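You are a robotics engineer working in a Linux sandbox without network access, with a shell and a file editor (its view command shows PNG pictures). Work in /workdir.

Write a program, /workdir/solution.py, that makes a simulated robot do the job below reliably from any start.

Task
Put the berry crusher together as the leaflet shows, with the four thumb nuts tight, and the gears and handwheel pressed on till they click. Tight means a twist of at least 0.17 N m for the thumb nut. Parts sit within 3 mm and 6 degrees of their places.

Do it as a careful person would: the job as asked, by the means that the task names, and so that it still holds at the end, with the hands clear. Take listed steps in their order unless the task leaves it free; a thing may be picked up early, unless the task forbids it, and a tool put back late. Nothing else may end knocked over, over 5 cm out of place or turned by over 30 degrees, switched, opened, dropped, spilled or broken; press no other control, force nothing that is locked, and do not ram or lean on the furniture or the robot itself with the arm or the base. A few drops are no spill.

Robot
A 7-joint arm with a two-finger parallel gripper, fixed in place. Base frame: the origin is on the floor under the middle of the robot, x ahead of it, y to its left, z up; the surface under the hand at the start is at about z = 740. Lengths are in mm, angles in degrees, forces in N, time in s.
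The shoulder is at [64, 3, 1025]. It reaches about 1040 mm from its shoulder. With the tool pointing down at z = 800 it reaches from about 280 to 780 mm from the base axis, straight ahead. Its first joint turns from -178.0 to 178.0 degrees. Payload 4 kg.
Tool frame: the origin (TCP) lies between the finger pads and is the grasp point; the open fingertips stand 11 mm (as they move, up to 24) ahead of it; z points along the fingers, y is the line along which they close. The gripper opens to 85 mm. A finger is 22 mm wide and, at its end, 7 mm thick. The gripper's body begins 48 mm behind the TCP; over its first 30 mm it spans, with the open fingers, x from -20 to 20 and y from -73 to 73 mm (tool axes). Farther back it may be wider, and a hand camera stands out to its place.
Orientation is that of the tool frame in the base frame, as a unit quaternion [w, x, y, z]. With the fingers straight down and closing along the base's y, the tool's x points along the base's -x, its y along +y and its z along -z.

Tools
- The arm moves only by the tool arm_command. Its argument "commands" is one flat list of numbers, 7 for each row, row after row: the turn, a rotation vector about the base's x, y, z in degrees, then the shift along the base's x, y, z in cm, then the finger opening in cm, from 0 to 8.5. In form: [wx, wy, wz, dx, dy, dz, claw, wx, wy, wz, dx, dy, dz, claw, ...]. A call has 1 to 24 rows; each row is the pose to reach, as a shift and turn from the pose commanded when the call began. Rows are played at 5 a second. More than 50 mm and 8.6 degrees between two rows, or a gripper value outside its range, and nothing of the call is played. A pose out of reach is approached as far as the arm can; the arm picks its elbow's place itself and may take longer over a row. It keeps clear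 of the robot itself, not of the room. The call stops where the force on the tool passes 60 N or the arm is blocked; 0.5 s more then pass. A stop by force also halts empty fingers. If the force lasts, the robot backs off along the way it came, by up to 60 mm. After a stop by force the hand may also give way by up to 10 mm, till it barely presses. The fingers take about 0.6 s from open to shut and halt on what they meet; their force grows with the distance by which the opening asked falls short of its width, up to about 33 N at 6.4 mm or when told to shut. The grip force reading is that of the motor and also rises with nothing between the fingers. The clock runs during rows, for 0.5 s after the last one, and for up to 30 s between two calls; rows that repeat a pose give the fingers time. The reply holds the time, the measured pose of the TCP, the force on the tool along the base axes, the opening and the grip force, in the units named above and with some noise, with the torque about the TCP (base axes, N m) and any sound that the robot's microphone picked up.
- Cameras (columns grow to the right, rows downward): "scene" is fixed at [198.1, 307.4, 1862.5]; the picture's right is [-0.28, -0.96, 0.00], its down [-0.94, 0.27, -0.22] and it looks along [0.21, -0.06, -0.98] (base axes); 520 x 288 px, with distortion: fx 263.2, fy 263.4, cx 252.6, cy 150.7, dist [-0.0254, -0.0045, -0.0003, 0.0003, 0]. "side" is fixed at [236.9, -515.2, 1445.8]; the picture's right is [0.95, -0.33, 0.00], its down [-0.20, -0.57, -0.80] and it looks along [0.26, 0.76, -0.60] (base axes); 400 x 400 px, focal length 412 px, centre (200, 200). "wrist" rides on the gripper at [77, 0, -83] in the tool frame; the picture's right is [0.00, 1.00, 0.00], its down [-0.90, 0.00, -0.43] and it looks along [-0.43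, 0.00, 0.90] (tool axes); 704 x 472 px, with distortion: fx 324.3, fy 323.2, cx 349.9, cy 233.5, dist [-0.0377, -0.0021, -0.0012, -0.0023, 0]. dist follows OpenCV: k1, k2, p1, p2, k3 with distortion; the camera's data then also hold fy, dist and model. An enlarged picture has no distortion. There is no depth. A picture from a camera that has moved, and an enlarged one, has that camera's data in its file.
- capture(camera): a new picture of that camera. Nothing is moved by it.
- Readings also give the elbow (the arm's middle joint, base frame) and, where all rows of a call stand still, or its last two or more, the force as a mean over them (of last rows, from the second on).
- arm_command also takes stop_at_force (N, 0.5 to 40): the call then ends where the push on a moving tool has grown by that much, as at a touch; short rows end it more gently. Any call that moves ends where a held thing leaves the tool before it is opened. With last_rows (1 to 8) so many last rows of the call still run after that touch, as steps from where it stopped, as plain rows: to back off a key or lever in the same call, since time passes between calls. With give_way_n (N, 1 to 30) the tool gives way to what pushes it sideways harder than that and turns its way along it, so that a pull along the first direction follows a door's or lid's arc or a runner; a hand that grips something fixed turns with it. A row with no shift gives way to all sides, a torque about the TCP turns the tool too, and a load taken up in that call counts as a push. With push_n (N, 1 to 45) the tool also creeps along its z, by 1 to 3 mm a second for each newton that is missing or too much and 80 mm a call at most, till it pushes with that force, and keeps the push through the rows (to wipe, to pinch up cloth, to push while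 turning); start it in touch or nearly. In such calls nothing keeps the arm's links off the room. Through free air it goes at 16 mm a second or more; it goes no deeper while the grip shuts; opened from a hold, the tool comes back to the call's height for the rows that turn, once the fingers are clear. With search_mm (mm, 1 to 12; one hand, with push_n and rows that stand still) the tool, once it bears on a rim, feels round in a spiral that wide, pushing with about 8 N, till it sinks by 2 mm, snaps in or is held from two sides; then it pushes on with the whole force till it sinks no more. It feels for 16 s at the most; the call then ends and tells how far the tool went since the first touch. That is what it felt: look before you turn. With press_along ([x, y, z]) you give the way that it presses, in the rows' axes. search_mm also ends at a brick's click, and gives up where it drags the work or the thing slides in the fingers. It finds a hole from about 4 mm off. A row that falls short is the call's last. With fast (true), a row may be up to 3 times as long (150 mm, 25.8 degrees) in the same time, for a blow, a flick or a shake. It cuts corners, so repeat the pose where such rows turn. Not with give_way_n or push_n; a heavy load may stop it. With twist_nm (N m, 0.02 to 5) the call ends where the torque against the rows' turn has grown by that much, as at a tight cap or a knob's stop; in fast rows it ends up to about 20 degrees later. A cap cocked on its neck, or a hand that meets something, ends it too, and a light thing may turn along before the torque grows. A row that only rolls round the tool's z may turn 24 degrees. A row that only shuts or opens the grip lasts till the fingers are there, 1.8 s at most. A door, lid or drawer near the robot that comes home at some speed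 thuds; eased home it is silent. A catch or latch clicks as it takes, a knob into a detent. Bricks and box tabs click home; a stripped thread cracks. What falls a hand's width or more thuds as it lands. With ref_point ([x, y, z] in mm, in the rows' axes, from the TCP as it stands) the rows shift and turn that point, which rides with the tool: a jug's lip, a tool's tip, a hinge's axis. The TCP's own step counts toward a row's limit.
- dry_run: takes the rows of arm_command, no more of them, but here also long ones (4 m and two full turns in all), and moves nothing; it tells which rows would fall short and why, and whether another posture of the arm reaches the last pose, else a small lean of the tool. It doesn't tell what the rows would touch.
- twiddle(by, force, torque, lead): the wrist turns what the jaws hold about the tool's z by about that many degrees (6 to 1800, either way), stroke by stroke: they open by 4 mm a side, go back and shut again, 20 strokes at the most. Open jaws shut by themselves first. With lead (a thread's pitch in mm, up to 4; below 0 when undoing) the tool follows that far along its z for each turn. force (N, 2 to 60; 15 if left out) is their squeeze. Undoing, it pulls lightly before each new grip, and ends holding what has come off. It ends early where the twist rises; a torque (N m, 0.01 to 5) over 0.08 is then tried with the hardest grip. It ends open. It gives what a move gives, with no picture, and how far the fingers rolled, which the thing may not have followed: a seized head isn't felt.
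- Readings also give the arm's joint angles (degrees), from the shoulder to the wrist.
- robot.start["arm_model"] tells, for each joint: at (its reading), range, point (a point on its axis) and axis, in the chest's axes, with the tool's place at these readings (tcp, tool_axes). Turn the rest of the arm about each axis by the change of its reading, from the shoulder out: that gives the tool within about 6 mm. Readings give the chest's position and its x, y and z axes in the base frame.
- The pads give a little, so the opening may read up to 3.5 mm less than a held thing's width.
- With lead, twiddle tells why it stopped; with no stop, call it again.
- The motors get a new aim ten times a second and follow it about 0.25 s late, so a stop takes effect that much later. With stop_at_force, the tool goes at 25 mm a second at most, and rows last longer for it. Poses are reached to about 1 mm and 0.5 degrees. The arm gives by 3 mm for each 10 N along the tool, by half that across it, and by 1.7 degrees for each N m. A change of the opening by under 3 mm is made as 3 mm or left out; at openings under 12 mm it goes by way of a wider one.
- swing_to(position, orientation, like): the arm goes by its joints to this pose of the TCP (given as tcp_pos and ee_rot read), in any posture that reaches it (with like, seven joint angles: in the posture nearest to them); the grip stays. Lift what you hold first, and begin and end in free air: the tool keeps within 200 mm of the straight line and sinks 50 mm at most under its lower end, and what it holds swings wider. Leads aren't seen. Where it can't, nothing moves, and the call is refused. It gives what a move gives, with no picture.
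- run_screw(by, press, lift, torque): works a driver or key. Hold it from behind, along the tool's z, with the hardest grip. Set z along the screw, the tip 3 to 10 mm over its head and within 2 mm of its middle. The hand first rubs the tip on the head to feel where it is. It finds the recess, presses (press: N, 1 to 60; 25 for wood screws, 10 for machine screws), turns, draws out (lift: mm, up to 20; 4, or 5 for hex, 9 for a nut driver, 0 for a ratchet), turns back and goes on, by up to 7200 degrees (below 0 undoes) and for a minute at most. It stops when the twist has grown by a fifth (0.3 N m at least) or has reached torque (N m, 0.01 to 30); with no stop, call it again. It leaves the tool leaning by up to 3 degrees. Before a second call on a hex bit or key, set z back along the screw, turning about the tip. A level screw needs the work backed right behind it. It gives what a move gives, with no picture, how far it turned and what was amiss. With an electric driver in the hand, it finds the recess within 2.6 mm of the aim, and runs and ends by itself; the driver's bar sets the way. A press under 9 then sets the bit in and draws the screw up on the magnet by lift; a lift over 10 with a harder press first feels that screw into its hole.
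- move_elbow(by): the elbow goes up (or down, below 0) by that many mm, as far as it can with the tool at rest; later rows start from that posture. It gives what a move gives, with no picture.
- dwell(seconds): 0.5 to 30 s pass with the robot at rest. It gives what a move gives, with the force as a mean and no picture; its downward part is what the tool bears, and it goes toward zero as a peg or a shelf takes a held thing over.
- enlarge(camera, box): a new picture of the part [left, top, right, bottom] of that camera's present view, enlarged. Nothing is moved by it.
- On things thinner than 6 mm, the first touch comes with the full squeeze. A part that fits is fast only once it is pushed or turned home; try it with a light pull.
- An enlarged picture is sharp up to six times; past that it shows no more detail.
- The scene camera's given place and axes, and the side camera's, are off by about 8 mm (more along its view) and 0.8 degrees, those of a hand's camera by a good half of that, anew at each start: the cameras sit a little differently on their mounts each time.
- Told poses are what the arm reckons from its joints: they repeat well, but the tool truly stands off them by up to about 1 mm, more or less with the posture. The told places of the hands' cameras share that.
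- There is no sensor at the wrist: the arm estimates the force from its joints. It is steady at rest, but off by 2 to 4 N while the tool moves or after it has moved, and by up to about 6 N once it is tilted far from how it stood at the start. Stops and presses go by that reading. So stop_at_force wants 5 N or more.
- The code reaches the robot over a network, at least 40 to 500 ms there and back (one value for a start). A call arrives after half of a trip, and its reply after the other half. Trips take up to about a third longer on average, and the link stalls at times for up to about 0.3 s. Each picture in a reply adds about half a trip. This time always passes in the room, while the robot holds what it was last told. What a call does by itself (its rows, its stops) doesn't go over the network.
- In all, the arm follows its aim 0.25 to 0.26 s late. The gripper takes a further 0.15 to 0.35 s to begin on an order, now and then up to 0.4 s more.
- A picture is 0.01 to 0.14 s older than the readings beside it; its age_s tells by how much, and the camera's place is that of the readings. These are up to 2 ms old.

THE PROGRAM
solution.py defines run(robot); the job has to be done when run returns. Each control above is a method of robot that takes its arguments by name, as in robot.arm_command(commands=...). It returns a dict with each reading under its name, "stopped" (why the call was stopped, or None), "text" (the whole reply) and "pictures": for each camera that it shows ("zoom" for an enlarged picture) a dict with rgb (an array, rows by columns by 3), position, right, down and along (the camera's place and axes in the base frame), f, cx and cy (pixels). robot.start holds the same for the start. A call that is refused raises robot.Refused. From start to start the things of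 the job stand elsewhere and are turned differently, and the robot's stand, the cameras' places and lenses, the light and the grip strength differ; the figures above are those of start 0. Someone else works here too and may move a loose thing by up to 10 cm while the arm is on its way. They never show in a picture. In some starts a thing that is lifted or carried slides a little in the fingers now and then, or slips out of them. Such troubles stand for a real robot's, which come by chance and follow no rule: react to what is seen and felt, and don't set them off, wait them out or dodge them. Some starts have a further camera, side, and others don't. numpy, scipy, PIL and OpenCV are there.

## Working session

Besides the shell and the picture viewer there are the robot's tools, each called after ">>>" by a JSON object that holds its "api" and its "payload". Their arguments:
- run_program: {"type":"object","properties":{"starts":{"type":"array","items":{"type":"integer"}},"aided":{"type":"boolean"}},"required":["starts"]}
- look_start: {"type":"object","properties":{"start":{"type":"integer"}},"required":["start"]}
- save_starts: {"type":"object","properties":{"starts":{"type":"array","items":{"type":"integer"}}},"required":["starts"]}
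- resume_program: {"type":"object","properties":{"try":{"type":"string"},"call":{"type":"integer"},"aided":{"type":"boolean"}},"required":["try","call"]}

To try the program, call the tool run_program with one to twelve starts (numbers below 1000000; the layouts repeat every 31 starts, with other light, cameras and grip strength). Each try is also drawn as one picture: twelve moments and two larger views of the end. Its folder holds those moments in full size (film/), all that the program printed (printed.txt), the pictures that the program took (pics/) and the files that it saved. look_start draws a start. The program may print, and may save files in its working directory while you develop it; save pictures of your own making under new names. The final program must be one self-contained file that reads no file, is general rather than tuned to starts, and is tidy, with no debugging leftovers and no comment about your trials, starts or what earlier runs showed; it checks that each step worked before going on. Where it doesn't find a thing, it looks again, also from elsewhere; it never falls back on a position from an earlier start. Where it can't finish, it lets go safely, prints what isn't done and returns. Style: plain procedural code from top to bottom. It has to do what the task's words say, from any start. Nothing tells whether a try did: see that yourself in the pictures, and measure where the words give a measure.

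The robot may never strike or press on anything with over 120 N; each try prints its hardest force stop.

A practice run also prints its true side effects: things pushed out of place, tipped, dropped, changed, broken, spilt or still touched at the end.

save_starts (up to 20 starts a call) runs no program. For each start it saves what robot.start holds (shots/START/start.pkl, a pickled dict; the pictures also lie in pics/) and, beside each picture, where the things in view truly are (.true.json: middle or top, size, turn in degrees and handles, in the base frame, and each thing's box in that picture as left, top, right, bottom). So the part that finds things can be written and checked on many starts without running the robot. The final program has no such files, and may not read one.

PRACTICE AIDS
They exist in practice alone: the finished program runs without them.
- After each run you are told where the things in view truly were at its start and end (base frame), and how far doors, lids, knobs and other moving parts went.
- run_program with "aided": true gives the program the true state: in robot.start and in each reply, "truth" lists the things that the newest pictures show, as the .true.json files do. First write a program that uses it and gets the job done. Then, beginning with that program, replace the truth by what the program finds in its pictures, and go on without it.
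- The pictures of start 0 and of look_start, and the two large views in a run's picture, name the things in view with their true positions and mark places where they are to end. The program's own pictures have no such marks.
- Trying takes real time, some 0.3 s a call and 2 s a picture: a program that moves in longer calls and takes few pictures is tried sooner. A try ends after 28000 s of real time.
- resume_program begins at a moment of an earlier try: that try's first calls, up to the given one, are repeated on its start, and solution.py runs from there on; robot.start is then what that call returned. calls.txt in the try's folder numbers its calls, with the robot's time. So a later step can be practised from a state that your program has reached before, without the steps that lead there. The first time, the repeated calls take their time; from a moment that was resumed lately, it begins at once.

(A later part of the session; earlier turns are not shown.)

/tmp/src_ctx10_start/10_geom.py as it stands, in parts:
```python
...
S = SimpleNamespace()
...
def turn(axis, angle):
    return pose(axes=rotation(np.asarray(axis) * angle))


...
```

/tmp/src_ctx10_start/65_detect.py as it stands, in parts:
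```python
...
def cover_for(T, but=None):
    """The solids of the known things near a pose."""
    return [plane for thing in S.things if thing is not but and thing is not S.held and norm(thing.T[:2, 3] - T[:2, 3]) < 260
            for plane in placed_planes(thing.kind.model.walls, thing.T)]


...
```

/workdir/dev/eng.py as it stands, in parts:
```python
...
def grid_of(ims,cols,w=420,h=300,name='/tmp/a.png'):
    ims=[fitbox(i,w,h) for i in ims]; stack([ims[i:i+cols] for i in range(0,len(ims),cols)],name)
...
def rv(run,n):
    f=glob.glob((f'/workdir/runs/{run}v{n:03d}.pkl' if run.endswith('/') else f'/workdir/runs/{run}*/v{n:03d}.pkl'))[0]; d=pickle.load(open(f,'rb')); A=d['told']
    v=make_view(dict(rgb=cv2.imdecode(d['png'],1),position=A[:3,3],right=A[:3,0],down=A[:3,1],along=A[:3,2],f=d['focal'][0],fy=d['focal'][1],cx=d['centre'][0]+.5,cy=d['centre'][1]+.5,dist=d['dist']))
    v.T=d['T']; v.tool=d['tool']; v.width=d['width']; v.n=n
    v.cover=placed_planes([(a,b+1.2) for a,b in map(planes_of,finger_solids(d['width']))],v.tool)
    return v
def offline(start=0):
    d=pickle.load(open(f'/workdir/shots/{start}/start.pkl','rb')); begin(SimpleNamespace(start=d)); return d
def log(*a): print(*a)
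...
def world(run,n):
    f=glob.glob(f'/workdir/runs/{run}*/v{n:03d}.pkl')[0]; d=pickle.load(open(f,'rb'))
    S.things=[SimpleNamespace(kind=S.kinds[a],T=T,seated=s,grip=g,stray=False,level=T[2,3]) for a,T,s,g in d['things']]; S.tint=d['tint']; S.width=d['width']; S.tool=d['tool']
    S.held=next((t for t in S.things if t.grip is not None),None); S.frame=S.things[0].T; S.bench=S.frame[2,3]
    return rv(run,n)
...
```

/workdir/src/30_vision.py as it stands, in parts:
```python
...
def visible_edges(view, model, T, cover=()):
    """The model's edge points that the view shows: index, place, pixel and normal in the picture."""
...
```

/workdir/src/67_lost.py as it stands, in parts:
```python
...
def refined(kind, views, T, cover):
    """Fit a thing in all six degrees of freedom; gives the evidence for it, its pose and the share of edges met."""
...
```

>>> {"api": "run_program", "payload": {"starts": [105,106,107,108,124,125,126,127]}}

```text
start 105: the program ran to its end; ended at 2527 s after 911 calls; force stops 0; side effects: none; picture: runs/026_start105/film.png
truly, at the start (base frame, mm): juice pan middle [299.0, 462.0, 760.0], turned -60.0 degrees; bronze bearing middle [550.0, 587.0, 753.0], turned -119.0 degrees; bronze bearing middle [54.0, 410.0, 753.0], turned -4.0 degrees; bronze bearing middle [289.0, 238.0, 753.0], turned 30.0 degrees; bronze bearing middle [330.0, 199.0, 753.0], turned 24.0 degrees; splash guard middle [99.0, 504.0, 764.0], turned -42.0 degrees; clamp bar middle [178.0, 299.0, 751.0], turned -113.0 degrees; splash guard middle [130.0, 538.0, 764.0], turned -42.0 degrees; clamp bar middle [507.0, 504.0, 751.0], turned 65.0 degrees; red roller middle [502.0, 63.0, 759.0], turned 59.0 degrees; blue roller middle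 [557.0, 151.0, 759.0], turned 59.0 degrees; hopper middle [215.0, 673.0, 784.0], turned -166.0 degrees; thumb nut middle [586.0, -113.0, 750.0], turned 10.0 degrees; thumb nut middle [579.0, -48.0, 750.0], turned -39.0 degrees; thumb nut middle [363.0, 264.0, 750.0], turned -164.0 degrees; thumb nut middle [669.0, 26.0, 750.0], turned -103.0 degrees
truly, at the end (base frame, mm): juice pan middle [453.0, 353.0, 765.0], turned 135.0 degrees; bronze bearing middle [486.0, 290.0, 823.0], turned 135.0 degrees; bronze bearing middle [419.0, 418.0, 823.0], turned -45.0 degrees; bronze bearing middle [515.0, 321.0, 823.0], turned -45.0 degrees; bronze bearing middle [389.0, 387.0, 823.0], turned 135.0 degrees; splash guard middle [486.0, 386.0, 816.0], turned 135.0 degrees; clamp bar middle [404.0, 402.0, 848.0], turned -45.0 degrees; splash guard middle [419.0, 321.0, 816.0], turned 135.0 degrees; clamp bar middle [501.0, 305.0, 848.0], turned -45.0 degrees; red roller middle [451.0, 325.0, 829.0], turned 45.0 degrees; blue roller middle [474.0, 362.0, 829.0], turned -135.0 degrees; hopper middle [454.0, 354.0, 897.0], turned -45.0 degrees; thumb nut middle [460.0, 265.0, 868.0], turned 25.0 degrees; thumb nut middle [445.0, 443.0, 868.0], turned -27.0 degrees; thumb nut middle [363.0, 361.0, 868.0], turned 71.0 degrees; thumb nut middle [542.0, 347.0, 868.0], turned 0.0 degrees
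The berry crusher is put together.

start 106: the program ran to its end; ended at 1932 s after 689 calls; force stops 0; side effects: none; picture: runs/026_start106/film.png
truly, at the start (base frame, mm): juice pan middle [391.0, 600.0, 760.0], turned -53.0 degrees; bronze bearing middle [572.0, 549.0, 753.0], turned -113.0 degrees; bronze bearing middle [194.0, 382.0, 753.0], turned 36.0 degrees; bronze bearing middle [300.0, 429.0, 753.0], turned -71.0 degrees; bronze bearing middle [490.0, 202.0, 753.0], turned -90.0 degrees; splash guard middle [137.0, 616.0, 764.0], turned -71.0 degrees; clamp bar middle [317.0, 232.0, 751.0], turned -121.0 degrees; splash guard middle [181.0, 631.0, 764.0], turned -71.0 degrees; clamp bar middle [415.0, 313.0, 751.0], turned 39.0 degrees; red roller middle [468.0, 90.0, 759.0], turned 50.0 degrees; blue roller middle [630.0, 257.0, 759.0], turned 52.0 degrees; hopper middle [273.0, 737.0, 784.0], turned -61.0 degrees; thumb nut middle [703.0, 2.0, 750.0], turned -17.0 degrees; thumb nut middle [536.0, 237.0, 750.0], turned -99.0 degrees; thumb nut middle [648.0, 40.0, 750.0], turned -125.0 degrees; thumb nut middle [398.0, 253.0, 750.0], turned 36.0 degrees
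truly, at the end (base frame, mm): juice pan middle [488.0, 389.0, 765.0], turned 135.0 degrees; bronze bearing middle [521.0, 326.0, 823.0], turned -45.0 degrees; bronze bearing middle [550.0, 356.0, 823.0], turned -45.0 degrees; bronze bearing middle [424.0, 422.0, 823.0], turned 135.0 degrees; bronze bearing middle [454.0, 452.0, 823.0], turned -45.0 degrees; splash guard middle [454.0, 356.0, 816.0], turned 135.0 degrees; clamp bar middle [440.0, 437.0, 848.0], turned -45.0 degrees; splash guard middle [521.0, 423.0, 816.0], turned 135.0 degrees; clamp bar middle [536.0, 342.0, 848.0], turned -45.0 degrees; red roller middle [487.0, 360.0, 829.0], turned 46.0 degrees; blue roller middle [510.0, 397.0, 829.0], turned -135.0 degrees; hopper middle [487.0, 390.0, 897.0], turned -45.0 degrees; thumb nut middle [481.0, 478.0, 868.0], turned 0.0 degrees; thumb nut middle [577.0, 382.0, 868.0], turned 25.0 degrees; thumb nut middle [495.0, 300.0, 868.0], turned -109.0 degrees; thumb nut middle [399.0, 396.0, 868.0], turned 47.0 degrees
The berry crusher is put together.

start 107: the program ran to its end; ended at 2136 s after 590 calls; force stops 0; side effects: none; picture: runs/026_start107/film.png
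truly, at the start (base frame, mm): juice pan middle [556.0, 514.0, 760.0], turned 140.0 degrees; bronze bearing middle [280.0, 192.0, 753.0], turned 78.0 degrees; bronze bearing middle [290.0, 442.0, 753.0], turned -129.0 degrees; bronze bearing middle [77.0, 542.0, 753.0], turned 88.0 degrees; bronze bearing middle [307.0, 374.0, 753.0], turned 100.0 degrees; splash guard middle [180.0, 388.0, 764.0], turned -47.0 degrees; clamp bar middle [411.0, 170.0, 751.0], turned -119.0 degrees; splash guard middle [214.0, 419.0, 764.0], turned -47.0 degrees; clamp bar middle [151.0, 323.0, 751.0], turned -123.0 degrees; red roller middle [577.0, 52.0, 759.0], turned 40.0 degrees; blue roller middle [642.0, 103.0, 759.0], turned 48.0 degrees; hopper middle [278.0, 682.0, 784.0], turned -6.0 degrees; thumb nut middle [412.0, 86.0, 750.0], turned 133.0 degrees; thumb nut middle [556.0, -24.0, 750.0], turned 61.0 degrees; thumb nut middle [687.0, 234.0, 750.0], turned -1.0 degrees; thumb nut middle [480.0, 42.0, 750.0], turned 52.0 degrees
truly, at the end (base frame, mm): juice pan middle [523.0, 559.0, 793.0], turned 24.0 degrees; bronze bearing middle [280.0, 192.0, 753.0], turned 78.0 degrees; bronze bearing middle [290.0, 442.0, 753.0], turned -129.0 degrees; bronze bearing middle [77.0, 542.0, 753.0], turned 88.0 degrees; bronze bearing middle [307.0, 374.0, 753.0], turned 100.0 degrees; splash guard middle [180.0, 388.0, 764.0], turned -47.0 degrees; clamp bar middle [411.0, 170.0, 751.0], turned -119.0 degrees; splash guard middle [214.0, 419.0, 764.0], turned -47.0 degrees; clamp bar middle [151.0, 323.0, 751.0], turned -123.0 degrees; red roller middle [577.0, 52.0, 759.0], turned 40.0 degrees; blue roller middle [642.0, 103.0, 759.0], turned 48.0 degrees; hopper middle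 [278.0, 682.0, 784.0], turned -6.0 degrees; thumb nut middle [412.0, 86.0, 750.0], turned 133.0 degrees; thumb nut middle [556.0, -24.0, 750.0], turned 61.0 degrees; thumb nut middle [687.0, 234.0, 750.0], turned -1.0 degrees; thumb nut middle [480.0, 42.0, 750.0], turned 52.0 degrees
failed pan the pan is not in the fingers
Stopped: the pan is not in the fingers. Not fitted: pan, bearing, bearing, bearing, bearing, blue roller, red roller, guard, guard, bar, bar, nut, nut, nut, nut, blue gear, red gear, wheel, hopper

start 108: the program ran to its end; ended at 2332 s after 752 calls; force stops 0; side effects: none; picture: runs/026_start108/film.png
truly, at the start (base frame, mm): juice pan middle [391.0, 559.0, 760.0], turned -128.0 degrees; bronze bearing middle [327.0, 453.0, 753.0], turned 27.0 degrees; bronze bearing middle [416.0, 160.0, 753.0], turned 58.0 degrees; bronze bearing middle [103.0, 391.0, 753.0], turned 169.0 degrees; bronze bearing middle [167.0, 364.0, 753.0], turned 103.0 degrees; splash guard middle [127.0, 499.0, 764.0], turned -36.0 degrees; clamp bar middle [295.0, 231.0, 751.0], turned 55.0 degrees; splash guard middle [153.0, 536.0, 764.0], turned -36.0 degrees; clamp bar middle [345.0, 251.0, 751.0], turned 47.0 degrees; red roller middle [547.0, 90.0, 759.0], turned 48.0 degrees; blue roller middle [604.0, 146.0, 759.0], turned 55.0 degrees; hopper middle [228.0, 645.0, 784.0], turned 59.0 degrees; thumb nut middle [523.0, -1.0, 750.0], turned 79.0 degrees; thumb nut middle [596.0, 289.0, 750.0], turned 37.0 degrees; thumb nut middle [666.0, 332.0, 750.0], turned 47.0 degrees; thumb nut middle [451.0, 30.0, 750.0], turned -111.0 degrees
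truly, at the end (base frame, mm): juice pan middle [453.0, 353.0, 765.0], turned 135.0 degrees; bronze bearing middle [485.0, 290.0, 823.0], turned -45.0 degrees; bronze bearing middle [389.0, 386.0, 823.0], turned -45.0 degrees; bronze bearing middle [515.0, 321.0, 823.0], turned 135.0 degrees; bronze bearing middle [419.0, 417.0, 823.0], turned -45.0 degrees; splash guard middle [486.0, 387.0, 816.0], turned 135.0 degrees; clamp bar middle [404.0, 402.0, 848.0], turned -44.0 degrees; splash guard middle [419.0, 321.0, 816.0], turned -45.0 degrees; clamp bar middle [501.0, 306.0, 848.0], turned -44.0 degrees; red roller middle [422.0, 354.0, 829.0], turned -135.0 degrees; blue roller middle [474.0, 362.0, 829.0], turned -135.0 degrees; hopper middle [228.0, 645.0, 784.0], turned 59.0 degrees; thumb nut middle [460.0, 265.0, 868.0], turned 89.0 degrees; thumb nut middle [542.0, 347.0, 868.0], turned -9.0 degrees; thumb nut middle [445.0, 443.0, 868.0], turned 58.0 degrees; thumb nut middle [363.0, 361.0, 868.0], turned -97.0 degrees
failed red gear a red gear was not found
Stopped: a red gear was not found. Not fitted: red gear, wheel, hopper

start 124: the program ran to its end; ended at 2279 s after 785 calls; force stops 0; side effects: none; picture: runs/026_start124/film.png
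truly, at the start (base frame, mm): juice pan middle [533.0, 604.0, 760.0], turned -42.0 degrees; bronze bearing middle [369.0, 552.0, 753.0], turned 73.0 degrees; bronze bearing middle [358.0, 471.0, 753.0], turned -113.0 degrees; bronze bearing middle [302.0, 331.0, 753.0], turned 164.0 degrees; bronze bearing middle [246.0, 504.0, 753.0], turned 152.0 degrees; splash guard middle [114.0, 387.0, 764.0], turned -16.0 degrees; clamp bar middle [410.0, 116.0, 751.0], turned 47.0 degrees; splash guard middle [127.0, 431.0, 764.0], turned -16.0 degrees; clamp bar middle [438.0, 180.0, 751.0], turned -125.0 degrees; red roller middle [580.0, 13.0, 759.0], turned 34.0 degrees; blue roller middle [614.0, 126.0, 759.0], turned 40.0 degrees; hopper middle [335.0, 693.0, 784.0], turned -117.0 degrees; thumb nut middle [467.0, 21.0, 750.0], turned 47.0 degrees; thumb nut middle [288.0, 214.0, 750.0], turned 48.0 degrees; thumb nut middle [694.0, -99.0, 750.0], turned -7.0 degrees; thumb nut middle [558.0, -82.0, 750.0], turned -92.0 degrees
truly, at the end (base frame, mm): juice pan middle [488.0, 319.0, 765.0], turned 135.0 degrees; bronze bearing middle [521.0, 255.0, 823.0], turned -45.0 degrees; bronze bearing middle [424.0, 351.0, 823.0], turned 135.0 degrees; bronze bearing middle [552.0, 285.0, 823.0], turned 135.0 degrees; bronze bearing middle [455.0, 382.0, 823.0], turned 135.0 degrees; splash guard middle [521.0, 352.0, 816.0], turned 135.0 degrees; clamp bar middle [440.0, 367.0, 848.0], turned 135.0 degrees; splash guard middle [455.0, 285.0, 816.0], turned 135.0 degrees; clamp bar middle [536.0, 271.0, 848.0], turned 135.0 degrees; red roller middle [487.0, 289.0, 829.0], turned 45.0 degrees; blue roller middle [510.0, 327.0, 829.0], turned -135.0 degrees; hopper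 middle [488.0, 319.0, 897.0], turned 135.0 degrees; thumb nut middle [577.0, 311.0, 868.0], turned 63.0 degrees; thumb nut middle [495.0, 229.0, 868.0], turned 108.0 degrees; thumb nut middle [481.0, 407.0, 868.0], turned -1.0 degrees; thumb nut middle [399.0, 325.0, 868.0], turned -88.0 degrees
The berry crusher is put together.

start 125: the program ran to its end; ended at 2176 s after 823 calls; force stops 0; side effects: none; picture: runs/026_start125/film.png
truly, at the start (base frame, mm): juice pan middle [442.0, 538.0, 760.0], turned -60.0 degrees; bronze bearing middle [459.0, 62.0, 753.0], turned -21.0 degrees; bronze bearing middle [304.0, 463.0, 753.0], turned -118.0 degrees; bronze bearing middle [175.0, 547.0, 753.0], turned 47.0 degrees; bronze bearing middle [271.0, 352.0, 753.0], turned 164.0 degrees; splash guard middle [140.0, 428.0, 764.0], turned -50.0 degrees; clamp bar middle [335.0, 212.0, 751.0], turned 33.0 degrees; splash guard middle [175.0, 457.0, 764.0], turned -50.0 degrees; clamp bar middle [426.0, 211.0, 751.0], turned 54.0 degrees; red roller middle [578.0, 64.0, 759.0], turned 51.0 degrees; blue roller middle [630.0, 106.0, 759.0], turned 46.0 degrees; hopper middle [273.0, 629.0, 784.0], turned 55.0 degrees; thumb nut middle [208.0, 309.0, 750.0], turned -62.0 degrees; thumb nut middle [431.0, 116.0, 750.0], turned -31.0 degrees; thumb nut middle [698.0, 249.0, 750.0], turned 107.0 degrees; thumb nut middle [860.0, 78.0, 750.0], turned -67.0 degrees
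truly, at the end (base frame, mm): juice pan middle [488.0, 318.0, 765.0], turned 135.0 degrees; bronze bearing middle [551.0, 286.0, 823.0], turned 135.0 degrees; bronze bearing middle [455.0, 382.0, 823.0], turned 135.0 degrees; bronze bearing middle [521.0, 255.0, 823.0], turned 135.0 degrees; bronze bearing middle [425.0, 351.0, 823.0], turned 135.0 degrees; splash guard middle [454.0, 285.0, 816.0], turned -45.0 degrees; clamp bar middle [440.0, 367.0, 848.0], turned -45.0 degrees; splash guard middle [521.0, 351.0, 816.0], turned 135.0 degrees; clamp bar middle [536.0, 271.0, 848.0], turned -45.0 degrees; red roller middle [488.0, 288.0, 829.0], turned 45.0 degrees; blue roller middle [510.0, 327.0, 829.0], turned -135.0 degrees; hopper middle [488.0, 318.0, 897.0], turned -45.0 degrees; thumb nut middle [577.0, 311.0, 868.0], turned 164.0 degrees; thumb nut middle [481.0, 407.0, 868.0], turned -18.0 degrees; thumb nut middle [399.0, 325.0, 868.0], turned 112.0 degrees; thumb nut middle [495.0, 229.0, 868.0], turned -163.0 degrees
The berry crusher is put together.

start 126: the program ran to its end; ended at 3048 s after 781 calls; force stops 0; side effects: none; picture: runs/026_start126/film.png
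truly, at the start (base frame, mm): juice pan middle [401.0, 425.0, 760.0], turned -34.0 degrees; bronze bearing middle [304.0, 296.0, 753.0], turned -154.0 degrees; bronze bearing middle [134.0, 345.0, 753.0], turned -101.0 degrees; bronze bearing middle [382.0, 99.0, 753.0], turned 117.0 degrees; bronze bearing middle [619.0, 532.0, 753.0], turned -164.0 degrees; splash guard middle [206.0, 400.0, 764.0], turned -7.0 degrees; clamp bar middle [392.0, 152.0, 751.0], turned 45.0 degrees; splash guard middle [212.0, 446.0, 764.0], turned -7.0 degrees; clamp bar middle [622.0, 396.0, 751.0], turned 17.0 degrees; red roller middle [584.0, 37.0, 759.0], turned 34.0 degrees; blue roller middle [665.0, 82.0, 759.0], turned 45.0 degrees; hopper middle [242.0, 660.0, 784.0], turned -133.0 degrees; thumb nut middle [396.0, 246.0, 750.0], turned -31.0 degrees; thumb nut middle [633.0, 204.0, 750.0], turned -107.0 degrees; thumb nut middle [543.0, -70.0, 750.0], turned -115.0 degrees; thumb nut middle [708.0, -45.0, 750.0], turned 166.0 degrees
truly, at the end (base frame, mm): juice pan middle [328.0, 494.0, 760.0], turned -133.0 degrees; bronze bearing middle [304.0, 296.0, 753.0], turned -154.0 degrees; bronze bearing middle [134.0, 345.0, 753.0], turned -101.0 degrees; bronze bearing middle [382.0, 99.0, 753.0], turned 117.0 degrees; bronze bearing middle [619.0, 532.0, 753.0], turned -164.0 degrees; splash guard middle [206.0, 400.0, 764.0], turned -7.0 degrees; clamp bar middle [392.0, 152.0, 751.0], turned 45.0 degrees; splash guard middle [212.0, 446.0, 764.0], turned -7.0 degrees; clamp bar middle [622.0, 396.0, 751.0], turned 17.0 degrees; red roller middle [584.0, 37.0, 759.0], turned 34.0 degrees; blue roller middle [665.0, 82.0, 759.0], turned 45.0 degrees; hopper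 middle [242.0, 660.0, 784.0], turned -133.0 degrees; thumb nut middle [396.0, 246.0, 750.0], turned -31.0 degrees; thumb nut middle [633.0, 204.0, 750.0], turned -107.0 degrees; thumb nut middle [543.0, -70.0, 750.0], turned -115.0 degrees; thumb nut middle [708.0, -45.0, 750.0], turned 166.0 degrees
failed pan the fingers met something on their way to the pan
Stopped: the fingers met something on their way to the pan. Not fitted: pan, bearing, bearing, bearing, bearing, blue roller, red roller, guard, guard, bar, bar, nut, nut, nut, nut, blue gear, red gear, wheel, hopper

start 127: the program ran to its end; ended at 2407 s after 821 calls; force stops 0; side effects: none; picture: runs/026_start127/film.png
truly, at the start (base frame, mm): juice pan middle [403.0, 633.0, 760.0], turned 54.0 degrees; bronze bearing middle [378.0, 269.0, 753.0], turned -109.0 degrees; bronze bearing middle [380.0, 509.0, 753.0], turned 4.0 degrees; bronze bearing middle [259.0, 381.0, 753.0], turned 40.0 degrees; bronze bearing middle [362.0, 148.0, 753.0], turned 35.0 degrees; splash guard middle [86.0, 453.0, 764.0], turned -58.0 degrees; clamp bar middle [270.0, 244.0, 751.0], turned 47.0 degrees; splash guard middle [125.0, 477.0, 764.0], turned -58.0 degrees; clamp bar middle [527.0, 485.0, 751.0], turned -145.0 degrees; red roller middle [545.0, 45.0, 759.0], turned 50.0 degrees; blue roller middle [587.0, 127.0, 759.0], turned 38.0 degrees; hopper middle [160.0, 668.0, 784.0], turned 107.0 degrees; thumb nut middle [705.0, 189.0, 750.0], turned 39.0 degrees; thumb nut middle [621.0, 322.0, 750.0], turned 2.0 degrees; thumb nut middle [396.0, 192.0, 750.0], turned -32.0 degrees; thumb nut middle [475.0, 27.0, 750.0], turned -101.0 degrees
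truly, at the end (base frame, mm): juice pan middle [452.0, 354.0, 765.0], turned -45.0 degrees; bronze bearing middle [485.0, 291.0, 823.0], turned 135.0 degrees; bronze bearing middle [419.0, 417.0, 823.0], turned -45.0 degrees; bronze bearing middle [389.0, 387.0, 823.0], turned -45.0 degrees; bronze bearing middle [516.0, 321.0, 823.0], turned 135.0 degrees; splash guard middle [486.0, 387.0, 816.0], turned 135.0 degrees; clamp bar middle [501.0, 306.0, 848.0], turned -45.0 degrees; splash guard middle [419.0, 321.0, 816.0], turned -45.0 degrees; clamp bar middle [405.0, 403.0, 848.0], turned -45.0 degrees; red roller middle [451.0, 325.0, 829.0], turned 45.0 degrees; blue roller middle [474.0, 362.0, 829.0], turned -135.0 degrees; hopper middle [454.0, 354.0, 897.0], turned -45.0 degrees; thumb nut middle [460.0, 265.0, 868.0], turned 48.0 degrees; thumb nut middle [445.0, 443.0, 868.0], turned -29.0 degrees; thumb nut middle [363.0, 361.0, 868.0], turned -16.0 degrees; thumb nut middle [542.0, 347.0, 868.0], turned -116.0 degrees
The berry crusher is put together.
```

```bash
cd /workdir; python3 dev/story3.py 026_start107 026_start108 026_start126 | fold -w 250
```

```text
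===== 026_start107
 v23 ## DROP pan [-12,72,164] 21 34 | v39 FOUND pan [-115,171,53] [-1,0.01,0] 0.72 ev 43 | v39 SHOVE pan (([ 34,170 ,25]),([-89 ,0.54358549,0. ])) | v55 FOUND pan [-145,167,53] [1,-0.01,0] 0.7 ev 39 | v55 SHOVE pan (([ 4.04582641,166,25]),([-59 ,0.36
239033,0. ])) | v93 FOUND pan [-145,167,53] [1,0,0] 0.72 ev 43 | v93 SHOVE pan (([ 4.03184709,167,25]),([-59 ,0.36239033,0. ])) | v224 ASIDE pan 55 23 2.2 | v228 T! pan is not in the fingers 0 [-218,150,69]  | v231 ASIDE pan 55 23 2.2 | v235 T! pan i
s not in the fingers 0 [-216,176,66]  | v235 ## FAILED pan the pan is not in the fingers
 v235 END pan rss 315 |
===== 026_start108
 v81 ## DROP red roller [150,-71,157] 12 30 | v84 FOUND red roller [137,-14,19] [0,0,1] 0.65 ev 34 | v84 PLAN red roller -24 55 2.96 | v93 ## OK red roller
 v133 ## DROP nut [196,12,16] 7 52 | v136 FOUND nut [204,53,9.4] [0,0,1] 0.97 ev 145 | v136 PLAN nut 0 41 0 | v145 ## OK nut
 v158 ## DROP nut [87,57,150] 9 15 | v161 FOUND nut [112,59,9.4] [0,0,1] 0.9 ev 78 | v161 PLAN nut 0 41 0.75 | v170 ## OK nut
 v192 ## DROP red gear [109,126,24] 10 27 | v195 FOUND red gear [61,129,10] [0,0,1] 0.88 ev 204 | v195 PLAN red gear 30 40 1.2 | v203 T! red gear does not click 23 [116,-24,90]  | v260 ## FAILED red gear a red gear was not found
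 v260 END red gear rss 316 |
===== 026_start126
 v23 ## DROP pan [-74,1.47,156] 19 35 | v26 FOUND pan [-283,1.53,16] [0,0.01,1] 0.74 ev 52 | v26 PLAN pan 0 23 0 | v28 T! fingers met something on their way to the pan 23 [-214,2.48,63]  | v53 FOUND pan [-283,1.8,16] [-0.01,0,1] 0.76 ev 47 | v53 PLAN
 pan 16 23 0.64 | v55 T! fingers met something on their way to the pan 23 [-215,14,66]  | v80 FOUND pan [-283,1.45,16] [-0.01,0.01,1] 0.75 ev 46 | v80 PLAN pan 16 23 0.64 | v82 T! fingers met something on their way to the pan 23 [-213,-4.87,65]  | v3
24 ## FAILED pan the fingers met something on their way to the pan
 v324 END pan rss 315 |
```

```bash
cd /workdir && python3 dev/story3.py 026_start105 026_start106 026_start124 026_start125 026_start127 | fold -w 250
```

```text
===== 026_start105
 v23 ## DROP pan [-179,-31,101] 15 32 | v26 FOUND pan [-187,-39,19] [0,0,1] 0.71 ev 58 | v26 PLAN pan 0 23 0 | v35 ## OK pan
 v57 ## DROP bearing [39,-173,28] 3 29 | v60 FOUND bearing [-6,-177,13] [0,0,1] 0.88 ev 213 | v60 PLAN bearing 0 36 0 | v69 ## OK bearing
 v69 ASIDE bearing -16 52 0.64 | v75 PLAN bearing 0 36 0 | v133 ## DROP bar [-216,8.59,21] 14 58 | v136 FOUND bar [-209,83,11] [0,0,1] 0.92 ev 192 | v136 PLAN bar 0 35 0 | v140 ## DROP bar [5.27,-191,12] 18 48 | v143 FOUND bar [-43,-182,11] [0,0,1] 0
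.9 ev 170 | v143 PLAN bar 0 35 0 | v152 ## OK bar
 v174 ## DROP nut [144,51,126] 16 24 | v177 FOUND nut [180,38,12] [0.04,-1,0] 0.85 ev 112 | v177 ASIDE nut 0 35 0.13 [-0.04,1,0] | v183 ASIDE nut 45 41 0.13 | v189 PLAN nut 0 41 0 | v197 CAUGHT [0.05,0.7,6.85] 3.61 up -0.29 | v202 ## OK nut
 v215 T! blocked (stopped in row 13: the held thing left the tool) 0 [216,12,63]  | v218 FOUND blue gear [208,2.57,10] [0,0,1] 0.87 ev 267 | v218 PLAN blue gear -22 40 0.88 | v222 T! blocked (stopped in row 11: the held thing left the tool) 0 [199,12
,62]  | v225 FOUND blue gear [183,13,10] [0,0,1] 0.86 ev 267 | v225 PLAN blue gear -22 40 0.88 | v247 ## DROP wheel [219,-28,55] 16 28 | v250 FOUND wheel [215,-34,26] [0,0,1] 0.79 ev 307 | v250 PLAN wheel 22 39 0.88 | v254 ## DROP wheel [205,-28,29] 
4 36 | v257 FOUND wheel [211,-31,26] [0,0,1] 0.8 ev 318 | v257 PLAN wheel 22 39 0.88 | v261 T! blocked (stopped in row 8: the held thing left the tool) 0 [208,-31,99]  | v264 FOUND wheel [240,-19,26] [0,0,1] 0.77 ev 277 | v264 PLAN wheel 22 39 0.88 |
 v273 ## OK wheel
 v277 ## DROP hopper [-252,-3.03,36] 8 43 | v280 FOUND hopper [-272,44,44] [0,0,1] 0.73 ev 55 | v280 PLAN hopper 0 23 0 | v284 ## DROP hopper [-139,-214,20] 17 48 | v287 FOUND hopper [-201,-207,44] [0,0,1] 0.75 ev 72 | v287 PLAN hopper 0 23 0 | v296 
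## OK hopper

===== 026_start106
 v86 ## DROP guard [-193,86,20] 15 36 | v89 FOUND guard [-221,22,20] [0,0,1] 0.85 ev 58 | v89 PLAN guard 0 25 0 | v98 ## OK guard
 v116 ASIDE bar 0 29 2.08 | v122 PLAN bar 0 35 0 | v190 ## DROP wheel [322,-20,41] 5 22 | v193 FOUND wheel [343,-2.01,26] [0,0,1] 0.83 ev 334 | v193 PLAN wheel -22 39 0.88 | v202 ## OK wheel
 v206 ## DROP hopper [-244,-75,44] 10 42 | v209 FOUND hopper [-256,-20,44] [0,0,1] 0.7 ev 45 | v209 PLAN hopper 0 23 0 | v213 ## DROP hopper [-135,-210,19] 16 43 | v216 FOUND hopper [-177,-197,44] [0,0,1] 0.75 ev 67 | v216 PLAN hopper 0 23 0 | v225 #
# OK hopper

===== 026_start124
 v23 ## DROP pan [-137,199,20] 3 34 | v26 FOUND pan [-160,222,19] [0,0,1] 0.78 ev 85 | v26 PLAN pan 0 23 0 | v30 ## DROP pan [-120,194,53] 3 26 | v33 FOUND pan [-147,208,19] [0,0,1] 0.78 ev 84 | v33 PLAN pan 0 23 0 | v42 ## OK pan
 v109 T! blocked (stopped in row 5: the held thing left the tool) 0 [-287,-153,85]  | v112 FOUND guard [-323,-167,24] [0,-0.01,1] 0.87 ev 63 | v112 PLAN guard 0 25 0 | v125 ## DROP bar [-119,-186,37] 9 36 | v128 FOUND bar [-38,-168,9.8] [-1,0,0] 0.76
 ev 74 | v128 ASIDE bar 45 38 2 [0,-1,0] | v134 PLAN bar -32 35 1.28 | v143 ## OK bar
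 v202 ## DROP red gear [162,-12,86] 17 23 | v205 FOUND red gear [171,-9.11,10] [0,0,1] 0.86 ev 200 | v205 PLAN red gear -22 40 0.88 | v214 ## OK red gear
 v218 ## DROP wheel [309,27,30] 17 64 | v221 FOUND wheel [317,33,26] [0,0,1] 0.83 ev 337 | v221 PLAN wheel -22 39 0.88 | v225 ## DROP wheel [170,-24,59] 14 21 | v228 FOUND wheel [190,-17,26] [0,0,1] 0.81 ev 332 | v228 PLAN wheel -22 39 0.88 | v237 ##
 OK wheel
 v241 ## DROP hopper [-260,-46,36] 10 48 | v244 FOUND hopper [-287,-9.95,44] [0,0,1] 0.75 ev 61 | v244 PLAN hopper 0 23 0 | v253 ## OK hopper

===== 026_start125
 v23 T! blocked (stopped in row 6: the held thing left the tool) 0 [-217,39,118]  | v26 FOUND pan [-190,112,19] [0,0,1] 0.77 ev 77 | v26 PLAN pan 0 23 0 | v62 ASIDE bearing 0 52 0 | v66 ## DROP bearing [-229,-50,60] 8 13 | v69 FOUND bearing [-279,-44
,13] [0,0,1] 0.9 ev 232 | v69 PLAN bearing 0 36 0 | v70 T! bearing is not where it was 36 [-279,-44,97]  | v73 FOUND bearing [-241,-110,13] [0,0,1] 0.72 ev 101 | v73 ASIDE bearing 0 52 0 | v79 PLAN bearing 0 36 0 | v88 ## OK bearing
 v137 T! blocked (stopped in row 5: the held thing left the tool) 0 [30,-120,145]  | v140 FOUND bar [25,-116,11] [0,0,1] 0.89 ev 173 | v140 PLAN bar 16 35 1.64 | v176 ASIDE nut -20 41 0.8 | v180 ## DROP nut [407,27,30] 4 24 | v183 FOUND nut [469,47,9
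.4] [0,0,-1] 0.8 ev 106 | v183 ASIDE nut -45 41 0 [0.64,-0.77,0] | v189 ASIDE nut 45 41 0.03 | v195 PLAN nut 0 41 0 | v204 ## OK nut
 v208 ## DROP blue gear [304,-41,31] 6 26 | v211 FOUND blue gear [338,-41,10] [0,0,1] 0.87 ev 249 | v211 PLAN blue gear -22 40 0.88 | v220 ## OK blue gear
 v233 ## DROP wheel [310,48,30] 14 65 | v236 FOUND wheel [311,48,26] [0,0,1] 0.84 ev 349 | v236 PLAN wheel -22 39 0.88 | v240 ## DROP wheel [232,19,44] 7 22 | v243 FOUND wheel [251,31,26] [0,0,1] 0.85 ev 359 | v243 PLAN wheel -22 39 0.88 | v252 ## OK
 wheel
 v256 ## DROP hopper [-174,-9.25,156] 15 27 | v259 FOUND hopper [-199,-28,44] [0,0,1] 0.7 ev 51 | v259 PLAN hopper 0 23 0 | v268 ## OK hopper

===== 026_start127
 v108 T! blocked (stopped in row 5: the held thing left the tool) 0 [-69,172,63]  | v111 FOUND bar [-51,134,9.8] [-1,0,0] 0.76 ev 83 | v111 ASIDE bar 0 38 2 [1,0,0] | v117 ASIDE bar 35 38 3 [0,-1,0] | v121 ## DROP bar [-237,-29,56] 13 34 | v124 FOUND
 bar [-218,-18,9.8] [-1,0,0] 0.88 ev 148 | v124 ASIDE bar -35 38 3 [0,1,0] | v125 T! bar is not where it was 38 [-161,-89,84]  | v128 FOUND bar [-192,66,9.8] [-1,0,0] 0.91 ev 142 | v134 PLAN bar -40 35 1.6 | v143 ## OK bar
 v156 ## DROP nut [-68,117,135] 15 22 | v159 FOUND nut [-59,130,9.4] [0,0,1] 0.98 ev 147 | v159 PLAN nut 0 41 0 | v168 ## OK nut
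 v181 ## DROP nut [186,-25,62] 10 24 | v184 FOUND nut [163,-46,12] [-0.05,-1,0] 0.81 ev 98 | v184 ASIDE nut 0 41 0.13 [0.05,1,0] | v190 ASIDE nut 45 41 0.13 | v196 PLAN nut 0 41 0 | v205 ## OK nut
 v237 ## DROP wheel [269,-3.49,46] 7 18 | v240 FOUND wheel [303,-4.88,26] [0,0,1] 0.83 ev 358 | v240 PLAN wheel -22 39 0.88 | v244 ## DROP wheel [231,-4.02,43] 7 23 | v247 FOUND wheel [252,-11,26] [0,0,1] 0.85 ev 385 | v247 PLAN wheel -22 39 0.88 | v
256 ## OK wheel
 v260 ## DROP hopper [-304,13,19] 5 37 | v263 FOUND hopper [-353,14,44] [0,0,1] 0.71 ev 58 | v263 PLAN hopper 0 23 0 | v272 ## OK hopper
```

```bash
cd /workdir && awk '/view 81 /,/view 94 /' runs/026_start108/log.txt | cut -c1-260 | grep -v "view "; cat src/30_vision.py | sed -n 60,201p; cat > /tmp/h.py <<'E'
exec(open('dev/eng.py').read())
grid_of([cv2.imread(f'runs/026_start108/s{n:03d}.jpg') for n in (82,83,84,85,88,93)],3,600,402)
E
python3 /tmp/h.py
```

```text
  grip [-0.4, 0.2, -0.3] [0.0, -0.5, 0.2] 0.6
## DROP red roller natural [150.98, -71.6, 157.71] 12 30
TROUBLE injected 53.1 [165.09, -76.3, 167.16] [8.0, 39.0, 17.0, 97.0, -56.0, 73.0, 5.0]
   there? bar 0.85
   there? nut 0.98
   there? nut 0.92
   there? nut 0.97
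   locate red roller [160.0, -9.0, 27.0] [(34, 0.65, [0.0, -0.0, 1.0]), (34, 0.65, [0.0, 0.0, 1.0]), (0, 0.36, [0.0, 0.1, 1.0]), (0, 0.35, [-0.0, -0.0, 1.0])]
FOUND red roller [137.71, -14.11, 19.1] [0.0, 0.0, 1.0] 0.65 ev 34.1
PLAN red roller -24 55 2.96 [-0.0, -0.0, -1.0] [[0.41, 0.7, -0.59], [-0.34, -32.41, 98.65]]
  refit [-0.04, 0.01, 0.36] -0.04 z 0.36 met 0.66
  refit [-0.11, 0.05, -0.0] -0.03 z 0.35 met 0.54
  refit [-0.25, 0.0, -0.06] -0.27 z 0.3 met 0.58
  closed 39.0 off [0.37, -0.36, 0.74]
  grip [-0.1, 0.2, -0.0] [-0.0, -0.8, 0.1] 0.47
  grip [-0.4, -0.3, -0.0] [-0.1, 0.1, 0.3] 0.82
  frame [-0.8, 0.29, -0.42] -0.0 0.49
  grip [-0.3, -0.3, -0.1] [-0.0, -0.1, 0.2] 0.72
  frame [-1.06, 0.41, -0.63] -0.04 0.69
  grip [-0.5, -0.1, -0.0] [-0.1, 0.0, 0.3] 0.92
  frame [-1.18, 0.24, -0.21] -0.08 0.64
  lined [0.44, -0.14, 28.64] [-0.01, -0.09, 0.26]
    moved 0.72 [np.float64(0.8665294592228181)]
  grip [-1.1, -0.4, 3.1] [-0.1, -2.0, 0.3] 0.87
  LOWERED [0.5, 2.4, -1.48] 2.04 up -0.21
  frame [-1.15, 0.58, -0.52] 0.1 0.61
  SEAT red roller [-0.75, -0.44, 1.89] [0.42, -0.93, -0.49] 0.54
## OK red roller
== checkpoint s7 call 268 t 500.4 j [61.0, 39.0, -13.0, 139.0, 118.0, 60.0, 117.0]
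PLAN guard 0 25.8 0.0 [-0.0, -0.0, -1.0] [[0.0, -0.0, -1.0], [-0.0, 47.8, 132.79]]

def edge_profiles(view, edges, reach):
    """Edge strength across each edge point, pixel by pixel, in units of the picture's grain."""
    steps = np.arange(-reach - 1, reach + 2)
    across = edges.pixels[:, None] + steps[None, :, None] * edges.normals[:, None]
    strips = [sample(view.tone, across + k * edges.along[:, None]) for k in (-3, -1.5, 0, 1.5, 3)]
    mean = sum(strips) / 5
    slope = np.linalg.norm(mean[:, 2:] - mean[:, :-2], axis=2) / 2
    drift = np.linalg.norm(strips[4] + strips[3] - strips[1] - strips[0], axis=2)[:, 1:-1] / 9
    return np.maximum(slope - 0.8 * drift, 0) / view.grain * in_picture(view, across[:, 1:-1], 1)


def nearest_edges(profiles, spread):
    """Offset (pixels) and weight of the likeliest edge in each profile."""
    left, mid, right = profiles[:, :-2], profiles[:, 1:-1], profiles[:, 2:]
    steps = np.arange(mid.shape[1]) - mid.shape[1] // 2
    offsets = steps + ((left - right) / np.minimum(2 * (left - 2 * mid + right), -1e-6)).clip(-0.5, 0.5)
    strength = np.where((mid >= left) & (mid > right) & (mid > 2), mid, 0)
    best = (np.sqrt(strength) * np.exp(-0.5 * (offsets / spread[:, None]) ** 2)).argmax(1)
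    rows = np.arange(len(mid))
    found = strength[rows, best]
    return offsets[rows, best], found / (found + 4)


def twists(T, shifts=(), turns=()):
    """Free motions of a thing: shifts along, and turns about, axes of the frame T."""
    rows = [np.r_[np.zeros(3), T[:3, :3] @ a] for a in shifts]
    for a in turns:
        w = np.radians(T[:3, :3] @ a)
        rows.append(np.r_[w, np.cross(T[:3, 3], w)])
    return np.array(rows)


def displaced(T, motions, amounts):
    w, v = np.split(np.asarray(amounts) @ motions, 2)
    return pose(T[:3, 3] + np.cross(w, T[:3, 3]) + v, rotation(np.degrees(w)) @ T[:3, :3])


def pixel_rates(view, edges, motions):
    """How far each edge point moves in the picture for one unit of each motion."""
    moved = edges.points + 0.05 * (np.cross(motions[:, None, :3], edges.points) + motions[:, None, 3:])
    return (project(view, moved) - edges.pixels) / 0.05


def edge_rates(view, edges, motions):
    return (pixel_rates(view, edges, motions) * edges.normals).sum(2).T


def edge_channels(tone, grain):
    """Edge strength from 0 to 1 at each pixel, for each of eight directions of the edge's normal."""
    gx, gy = (cv2.Sobel(tone, cv2.CV_32F, *order, scale=1 / 8) for order in ((1, 0), (0, 1)))
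    xx, xy, yy = (cv2.GaussianBlur((a * b).sum(2), (0, 0), 0.8) for a, b in ((gx, gx), (gx, gy), (gy, gy)))
    sharp = np.sqrt((xx - yy) ** 2 + 4 * xy ** 2)
    strength = np.maximum(np.sqrt(sharp) / grain - 1.5, 0)
    strength /= strength + 6
    cos, sin = (xx - yy) / (sharp + 1e-6), 2 * xy / (sharp + 1e-6)
    return [strength * np.maximum(cos * float(np.cos(a)) + sin * float(np.sin(a)), 0) ** 2
            for a in np.arange(8) * np.pi / 4]


def channel_of(normals):
    return np.rint(np.arctan2(normals[..., 1], normals[..., 0]) / np.pi * 8).astype(int) % 8


def widened_channels(view, radius):
    """A view's edge channels as bytes, widened by so many pixels; the newest ones are kept for use."""
    maps = next((maps for other, r, maps in S.channels if other is view and r == radius), None)
    if maps is None:
        if radius:
            disc = cv2.getStructuringElement(cv2.MORPH_ELLIPSE, (radius | 1, radius | 1))
            maps = np.array([cv2.GaussianBlur(cv2.dilate(c, disc), (0, 0), radius / 2) for c in widened_channels(view, 0)])
        else:
            maps = np.array([(255 * c).astype(np.uint8) for c in edge_channels(view.tone, view.grain)])
        S.channels = S.channels[-11:] + [(view, radius, maps)]
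    return maps


def coarse_fit(views, model, T, motions, spans, cover=()):
    """Try a grid of displacements within the spans; gives the pose that meets the most edges, and its score."""
    count = {1: 41, 2: 25, 3: 15, 4: 9}.get(len(spans), 5)
    grid = np.stack(np.meshgrid(*[np.linspace(-s, s, count) for s in spans]), -1).reshape(-1, len(spans))
    total, used = -1e-4 * ((grid / spans) ** 2).sum(1), 5
    for view in views:
        edges = visible_edges(view, model, T, cover)
        if len(edges.index) < 5:
            continue
        rates = pixel_rates(view, edges, motions)
        cell = np.median((np.linalg.norm(rates, axis=2).T * spans).max(1)) / (count - 1)
        maps = widened_channels(view, int(np.clip(round(cell), 1, 12)))
        stride = 1 + len(edges.index) // 250
        channels = channel_of(edges.normals)
        for i in range(0, len(channels), stride):
            u, v = np.rint(edges.pixels[i] + grid @ rates[:, i]).astype(int).T
            strength = maps[channels[i], v.clip(0, maps.shape[1] - 1), u.clip(0, maps.shape[2] - 1)]
            total += strength * (edges.weights[i] * stride / 255)
        used += edges.weights.sum()
    return displaced(T, motions, grid[total.argmax()]), total.max() / used


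def matched_edges(view, model, T, spread, cover=()):
    """The model's visible edge points, each with the picture's nearest edge within about spread mm."""
    edges = visible_edges(view, model, T, cover)
    if len(edges.index) < 3:
        return None
    width = np.maximum(spread * edges.scale, 0.9)
    edges.offsets, strength = nearest_edges(edge_profiles(view, edges, int(2.5 * width.max()) + 2), width)
    edges.met = np.minimum(1.4 * strength, 1) * (abs(edges.offsets) < 1.3 * width)
    edges.pull = np.sqrt(strength * edges.weights) / (1 + (edges.offsets / width) ** 2) / np.maximum(0.25 * edges.scale, 0.7)
    return edges


def fine_fit(views, model, T, motions, cover=(), spreads=(1.5, 1.0, 0.7, 0.5, 0.35, 0.35), slack=20.0):
    """Pull the model onto the nearest edges; gives the pose and the share of its edges that are met.

    The slack tells, for each motion, about how far the true pose may be from the given one.
    """
    gone, stiffness = np.zeros(len(motions)), np.ones(len(motions)) / np.square(slack)
    for spread in spreads:
        square, side, met, seen = np.zeros((len(motions),) * 2), np.zeros(len(motions)), 0.0, 0.0
        for view in views:
            edges = matched_edges(view, model, T, spread, cover)
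            if edges:
                rows = edge_rates(view, edges, motions) * edges.pull[:, None]
                square, side = square + rows.T @ rows, side + rows.T @ (edges.offsets * edges.pull)
                met, seen = met + edges.met @ edges.weights, seen + edges.weights.sum()
        trust = min(1, 60 / max(seen, 1))
        step = np.linalg.solve(trust * square + np.diag(stiffness + 0.05), trust * side - stiffness * gone)
        T, gone = displaced(T, motions, step), gone + step
    return T, met / max(seen, 15)


def advantage(view, model, T, other, cover=()):
    """How much better a pose meets the picture than another, from -1 to 1, on the edges where the two differ."""
    shares = []
    for own, rival in ((T, other), (other, T)):
        edges = matched_edges(view, model, own, 0.35, cover)
        if not edges:
            return 0.0
        apart = ((project(view, apply(rival, model.points[edges.index])) - edges.pixels) * edges.normals).sum(1)
        weights = edges.weights * (abs(apart) > np.maximum(0.6 * edges.scale, 1.5))
        shares.append(edges.met @ weights / max(weights.sum(), 4))
    return shares[0] - shares[1]
```

View /tmp/a.png

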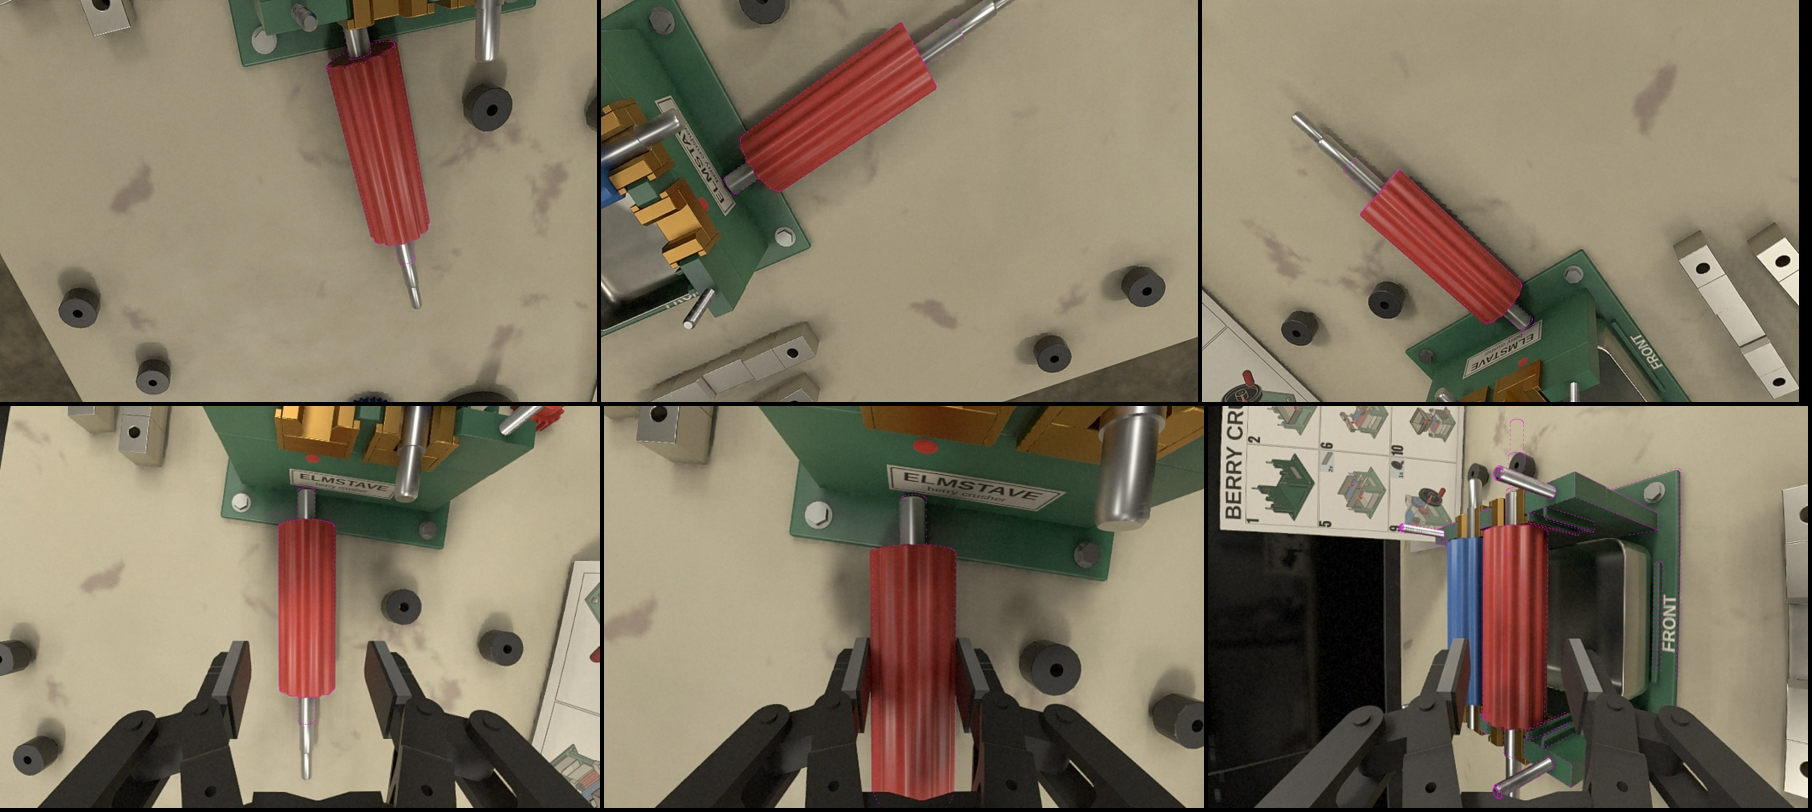

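```bash
cd /workdir && cat > /tmp/h.py <<'E'
exec(open('dev/eng.py').read()); import re
offline(0)
for d in sorted(glob.glob('runs/02[3-6]*/log.txt')):
    run=d.split('/')[1]; L=open(d).read().split('\n'); vs=[]
    for i,l in enumerate(L):
        if l.startswith('   view'): vs.append(int(l.split()[1]))
        m=re.match(r'FOUND (\w+ roller)',l)
        if not m: continue
        try: world(run,vs[-1]+1)
        except Exception as e: continue
        th=[t for t in S.things if t.kind.name==m[1]]
        if not th: continue
        th=th[0]; S.things=[t for t in S.things if t is not th]; S.held=None; views=[rv(run,n) for n in vs[-3:]]; out=[]
        for T in (th.T,th.T@turn(Z,180)):
            ev,T,met=refined(th.kind,views,T,cover_for(T)); length=sum(visible_edges(v,th.kind.model,T,cover_for(T)).weights.sum() for v in views)
            out.append((round(ev),round(met,2),round((met-0.25)*length)))
        print(run,l[:50],out,flush=True)
E
python3 /tmp/h.py | sed 's/np.float64//g'
```

```text
023_start62 FOUND blue roller [290.76, -49.29, 19.1] [0.0, 0.0 [(49, (0.7), 181), (19, (0.56), 137)]
023_start64 FOUND red roller [21.27, -21.43, 89.22] [-0.0, 0.0 [(35, (0.62), 180), (7, (0.48), 91)]
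023_start65 FOUND red roller [313.73, 22.99, 19.1] [0.0, 0.0,  [(57, (0.69), 214), (10, (0.48), 134)]
023_start66 FOUND red roller [-137.16, 332.19, 19.1] [0.0, 0.0 [(36, (0.63), 178), (9, (0.49), 103)]
023_start68 FOUND blue roller [173.41, -21.89, 21.15] [-0.02,  [(33, (0.64), 150), (33, (0.68), 127)]
023_start68 FOUND red roller [20.35, -21.46, 89.81] [0.0, -0.0 [(33, (0.6), 181), (4, (0.44), 81)]
023_start69 FOUND blue roller [258.66, -46.81, 19.1] [0.0, 0.0 [(45, (0.66), 195), (18, (0.55), 135)]
023_start70 FOUND red roller [265.54, -147.28, 19.1] [0.0, 0.0 [(47, (0.69), 180), (3, (0.43), 91)]
024_start72 FOUND blue roller [209.1, -17.14, 19.1] [0.0, 0.0, [(49, (0.68), 194), (17, (0.54), 136)]
024_start76 FOUND blue roller [262.98, -48.72, 19.1] [0.0, 0.0 [(52, (0.68), 206), (15, (0.53), 137)]
024_start94 FOUND red roller [180.85, -1.7, 19.1] [0.0, 0.0, 1 [(56, (0.71), 203), (13, (0.53), 110)]
025_start99 FOUND red roller [256.17, -3.72, 19.1] [0.0, 0.0,  [(67, (0.72), 230), (16, (0.54), 128)]
026_start108 FOUND red roller [137.71, -14.11, 19.1] [0.0, 0.0, [(28, (0.63), 138), (73, (0.75), 229)]
```

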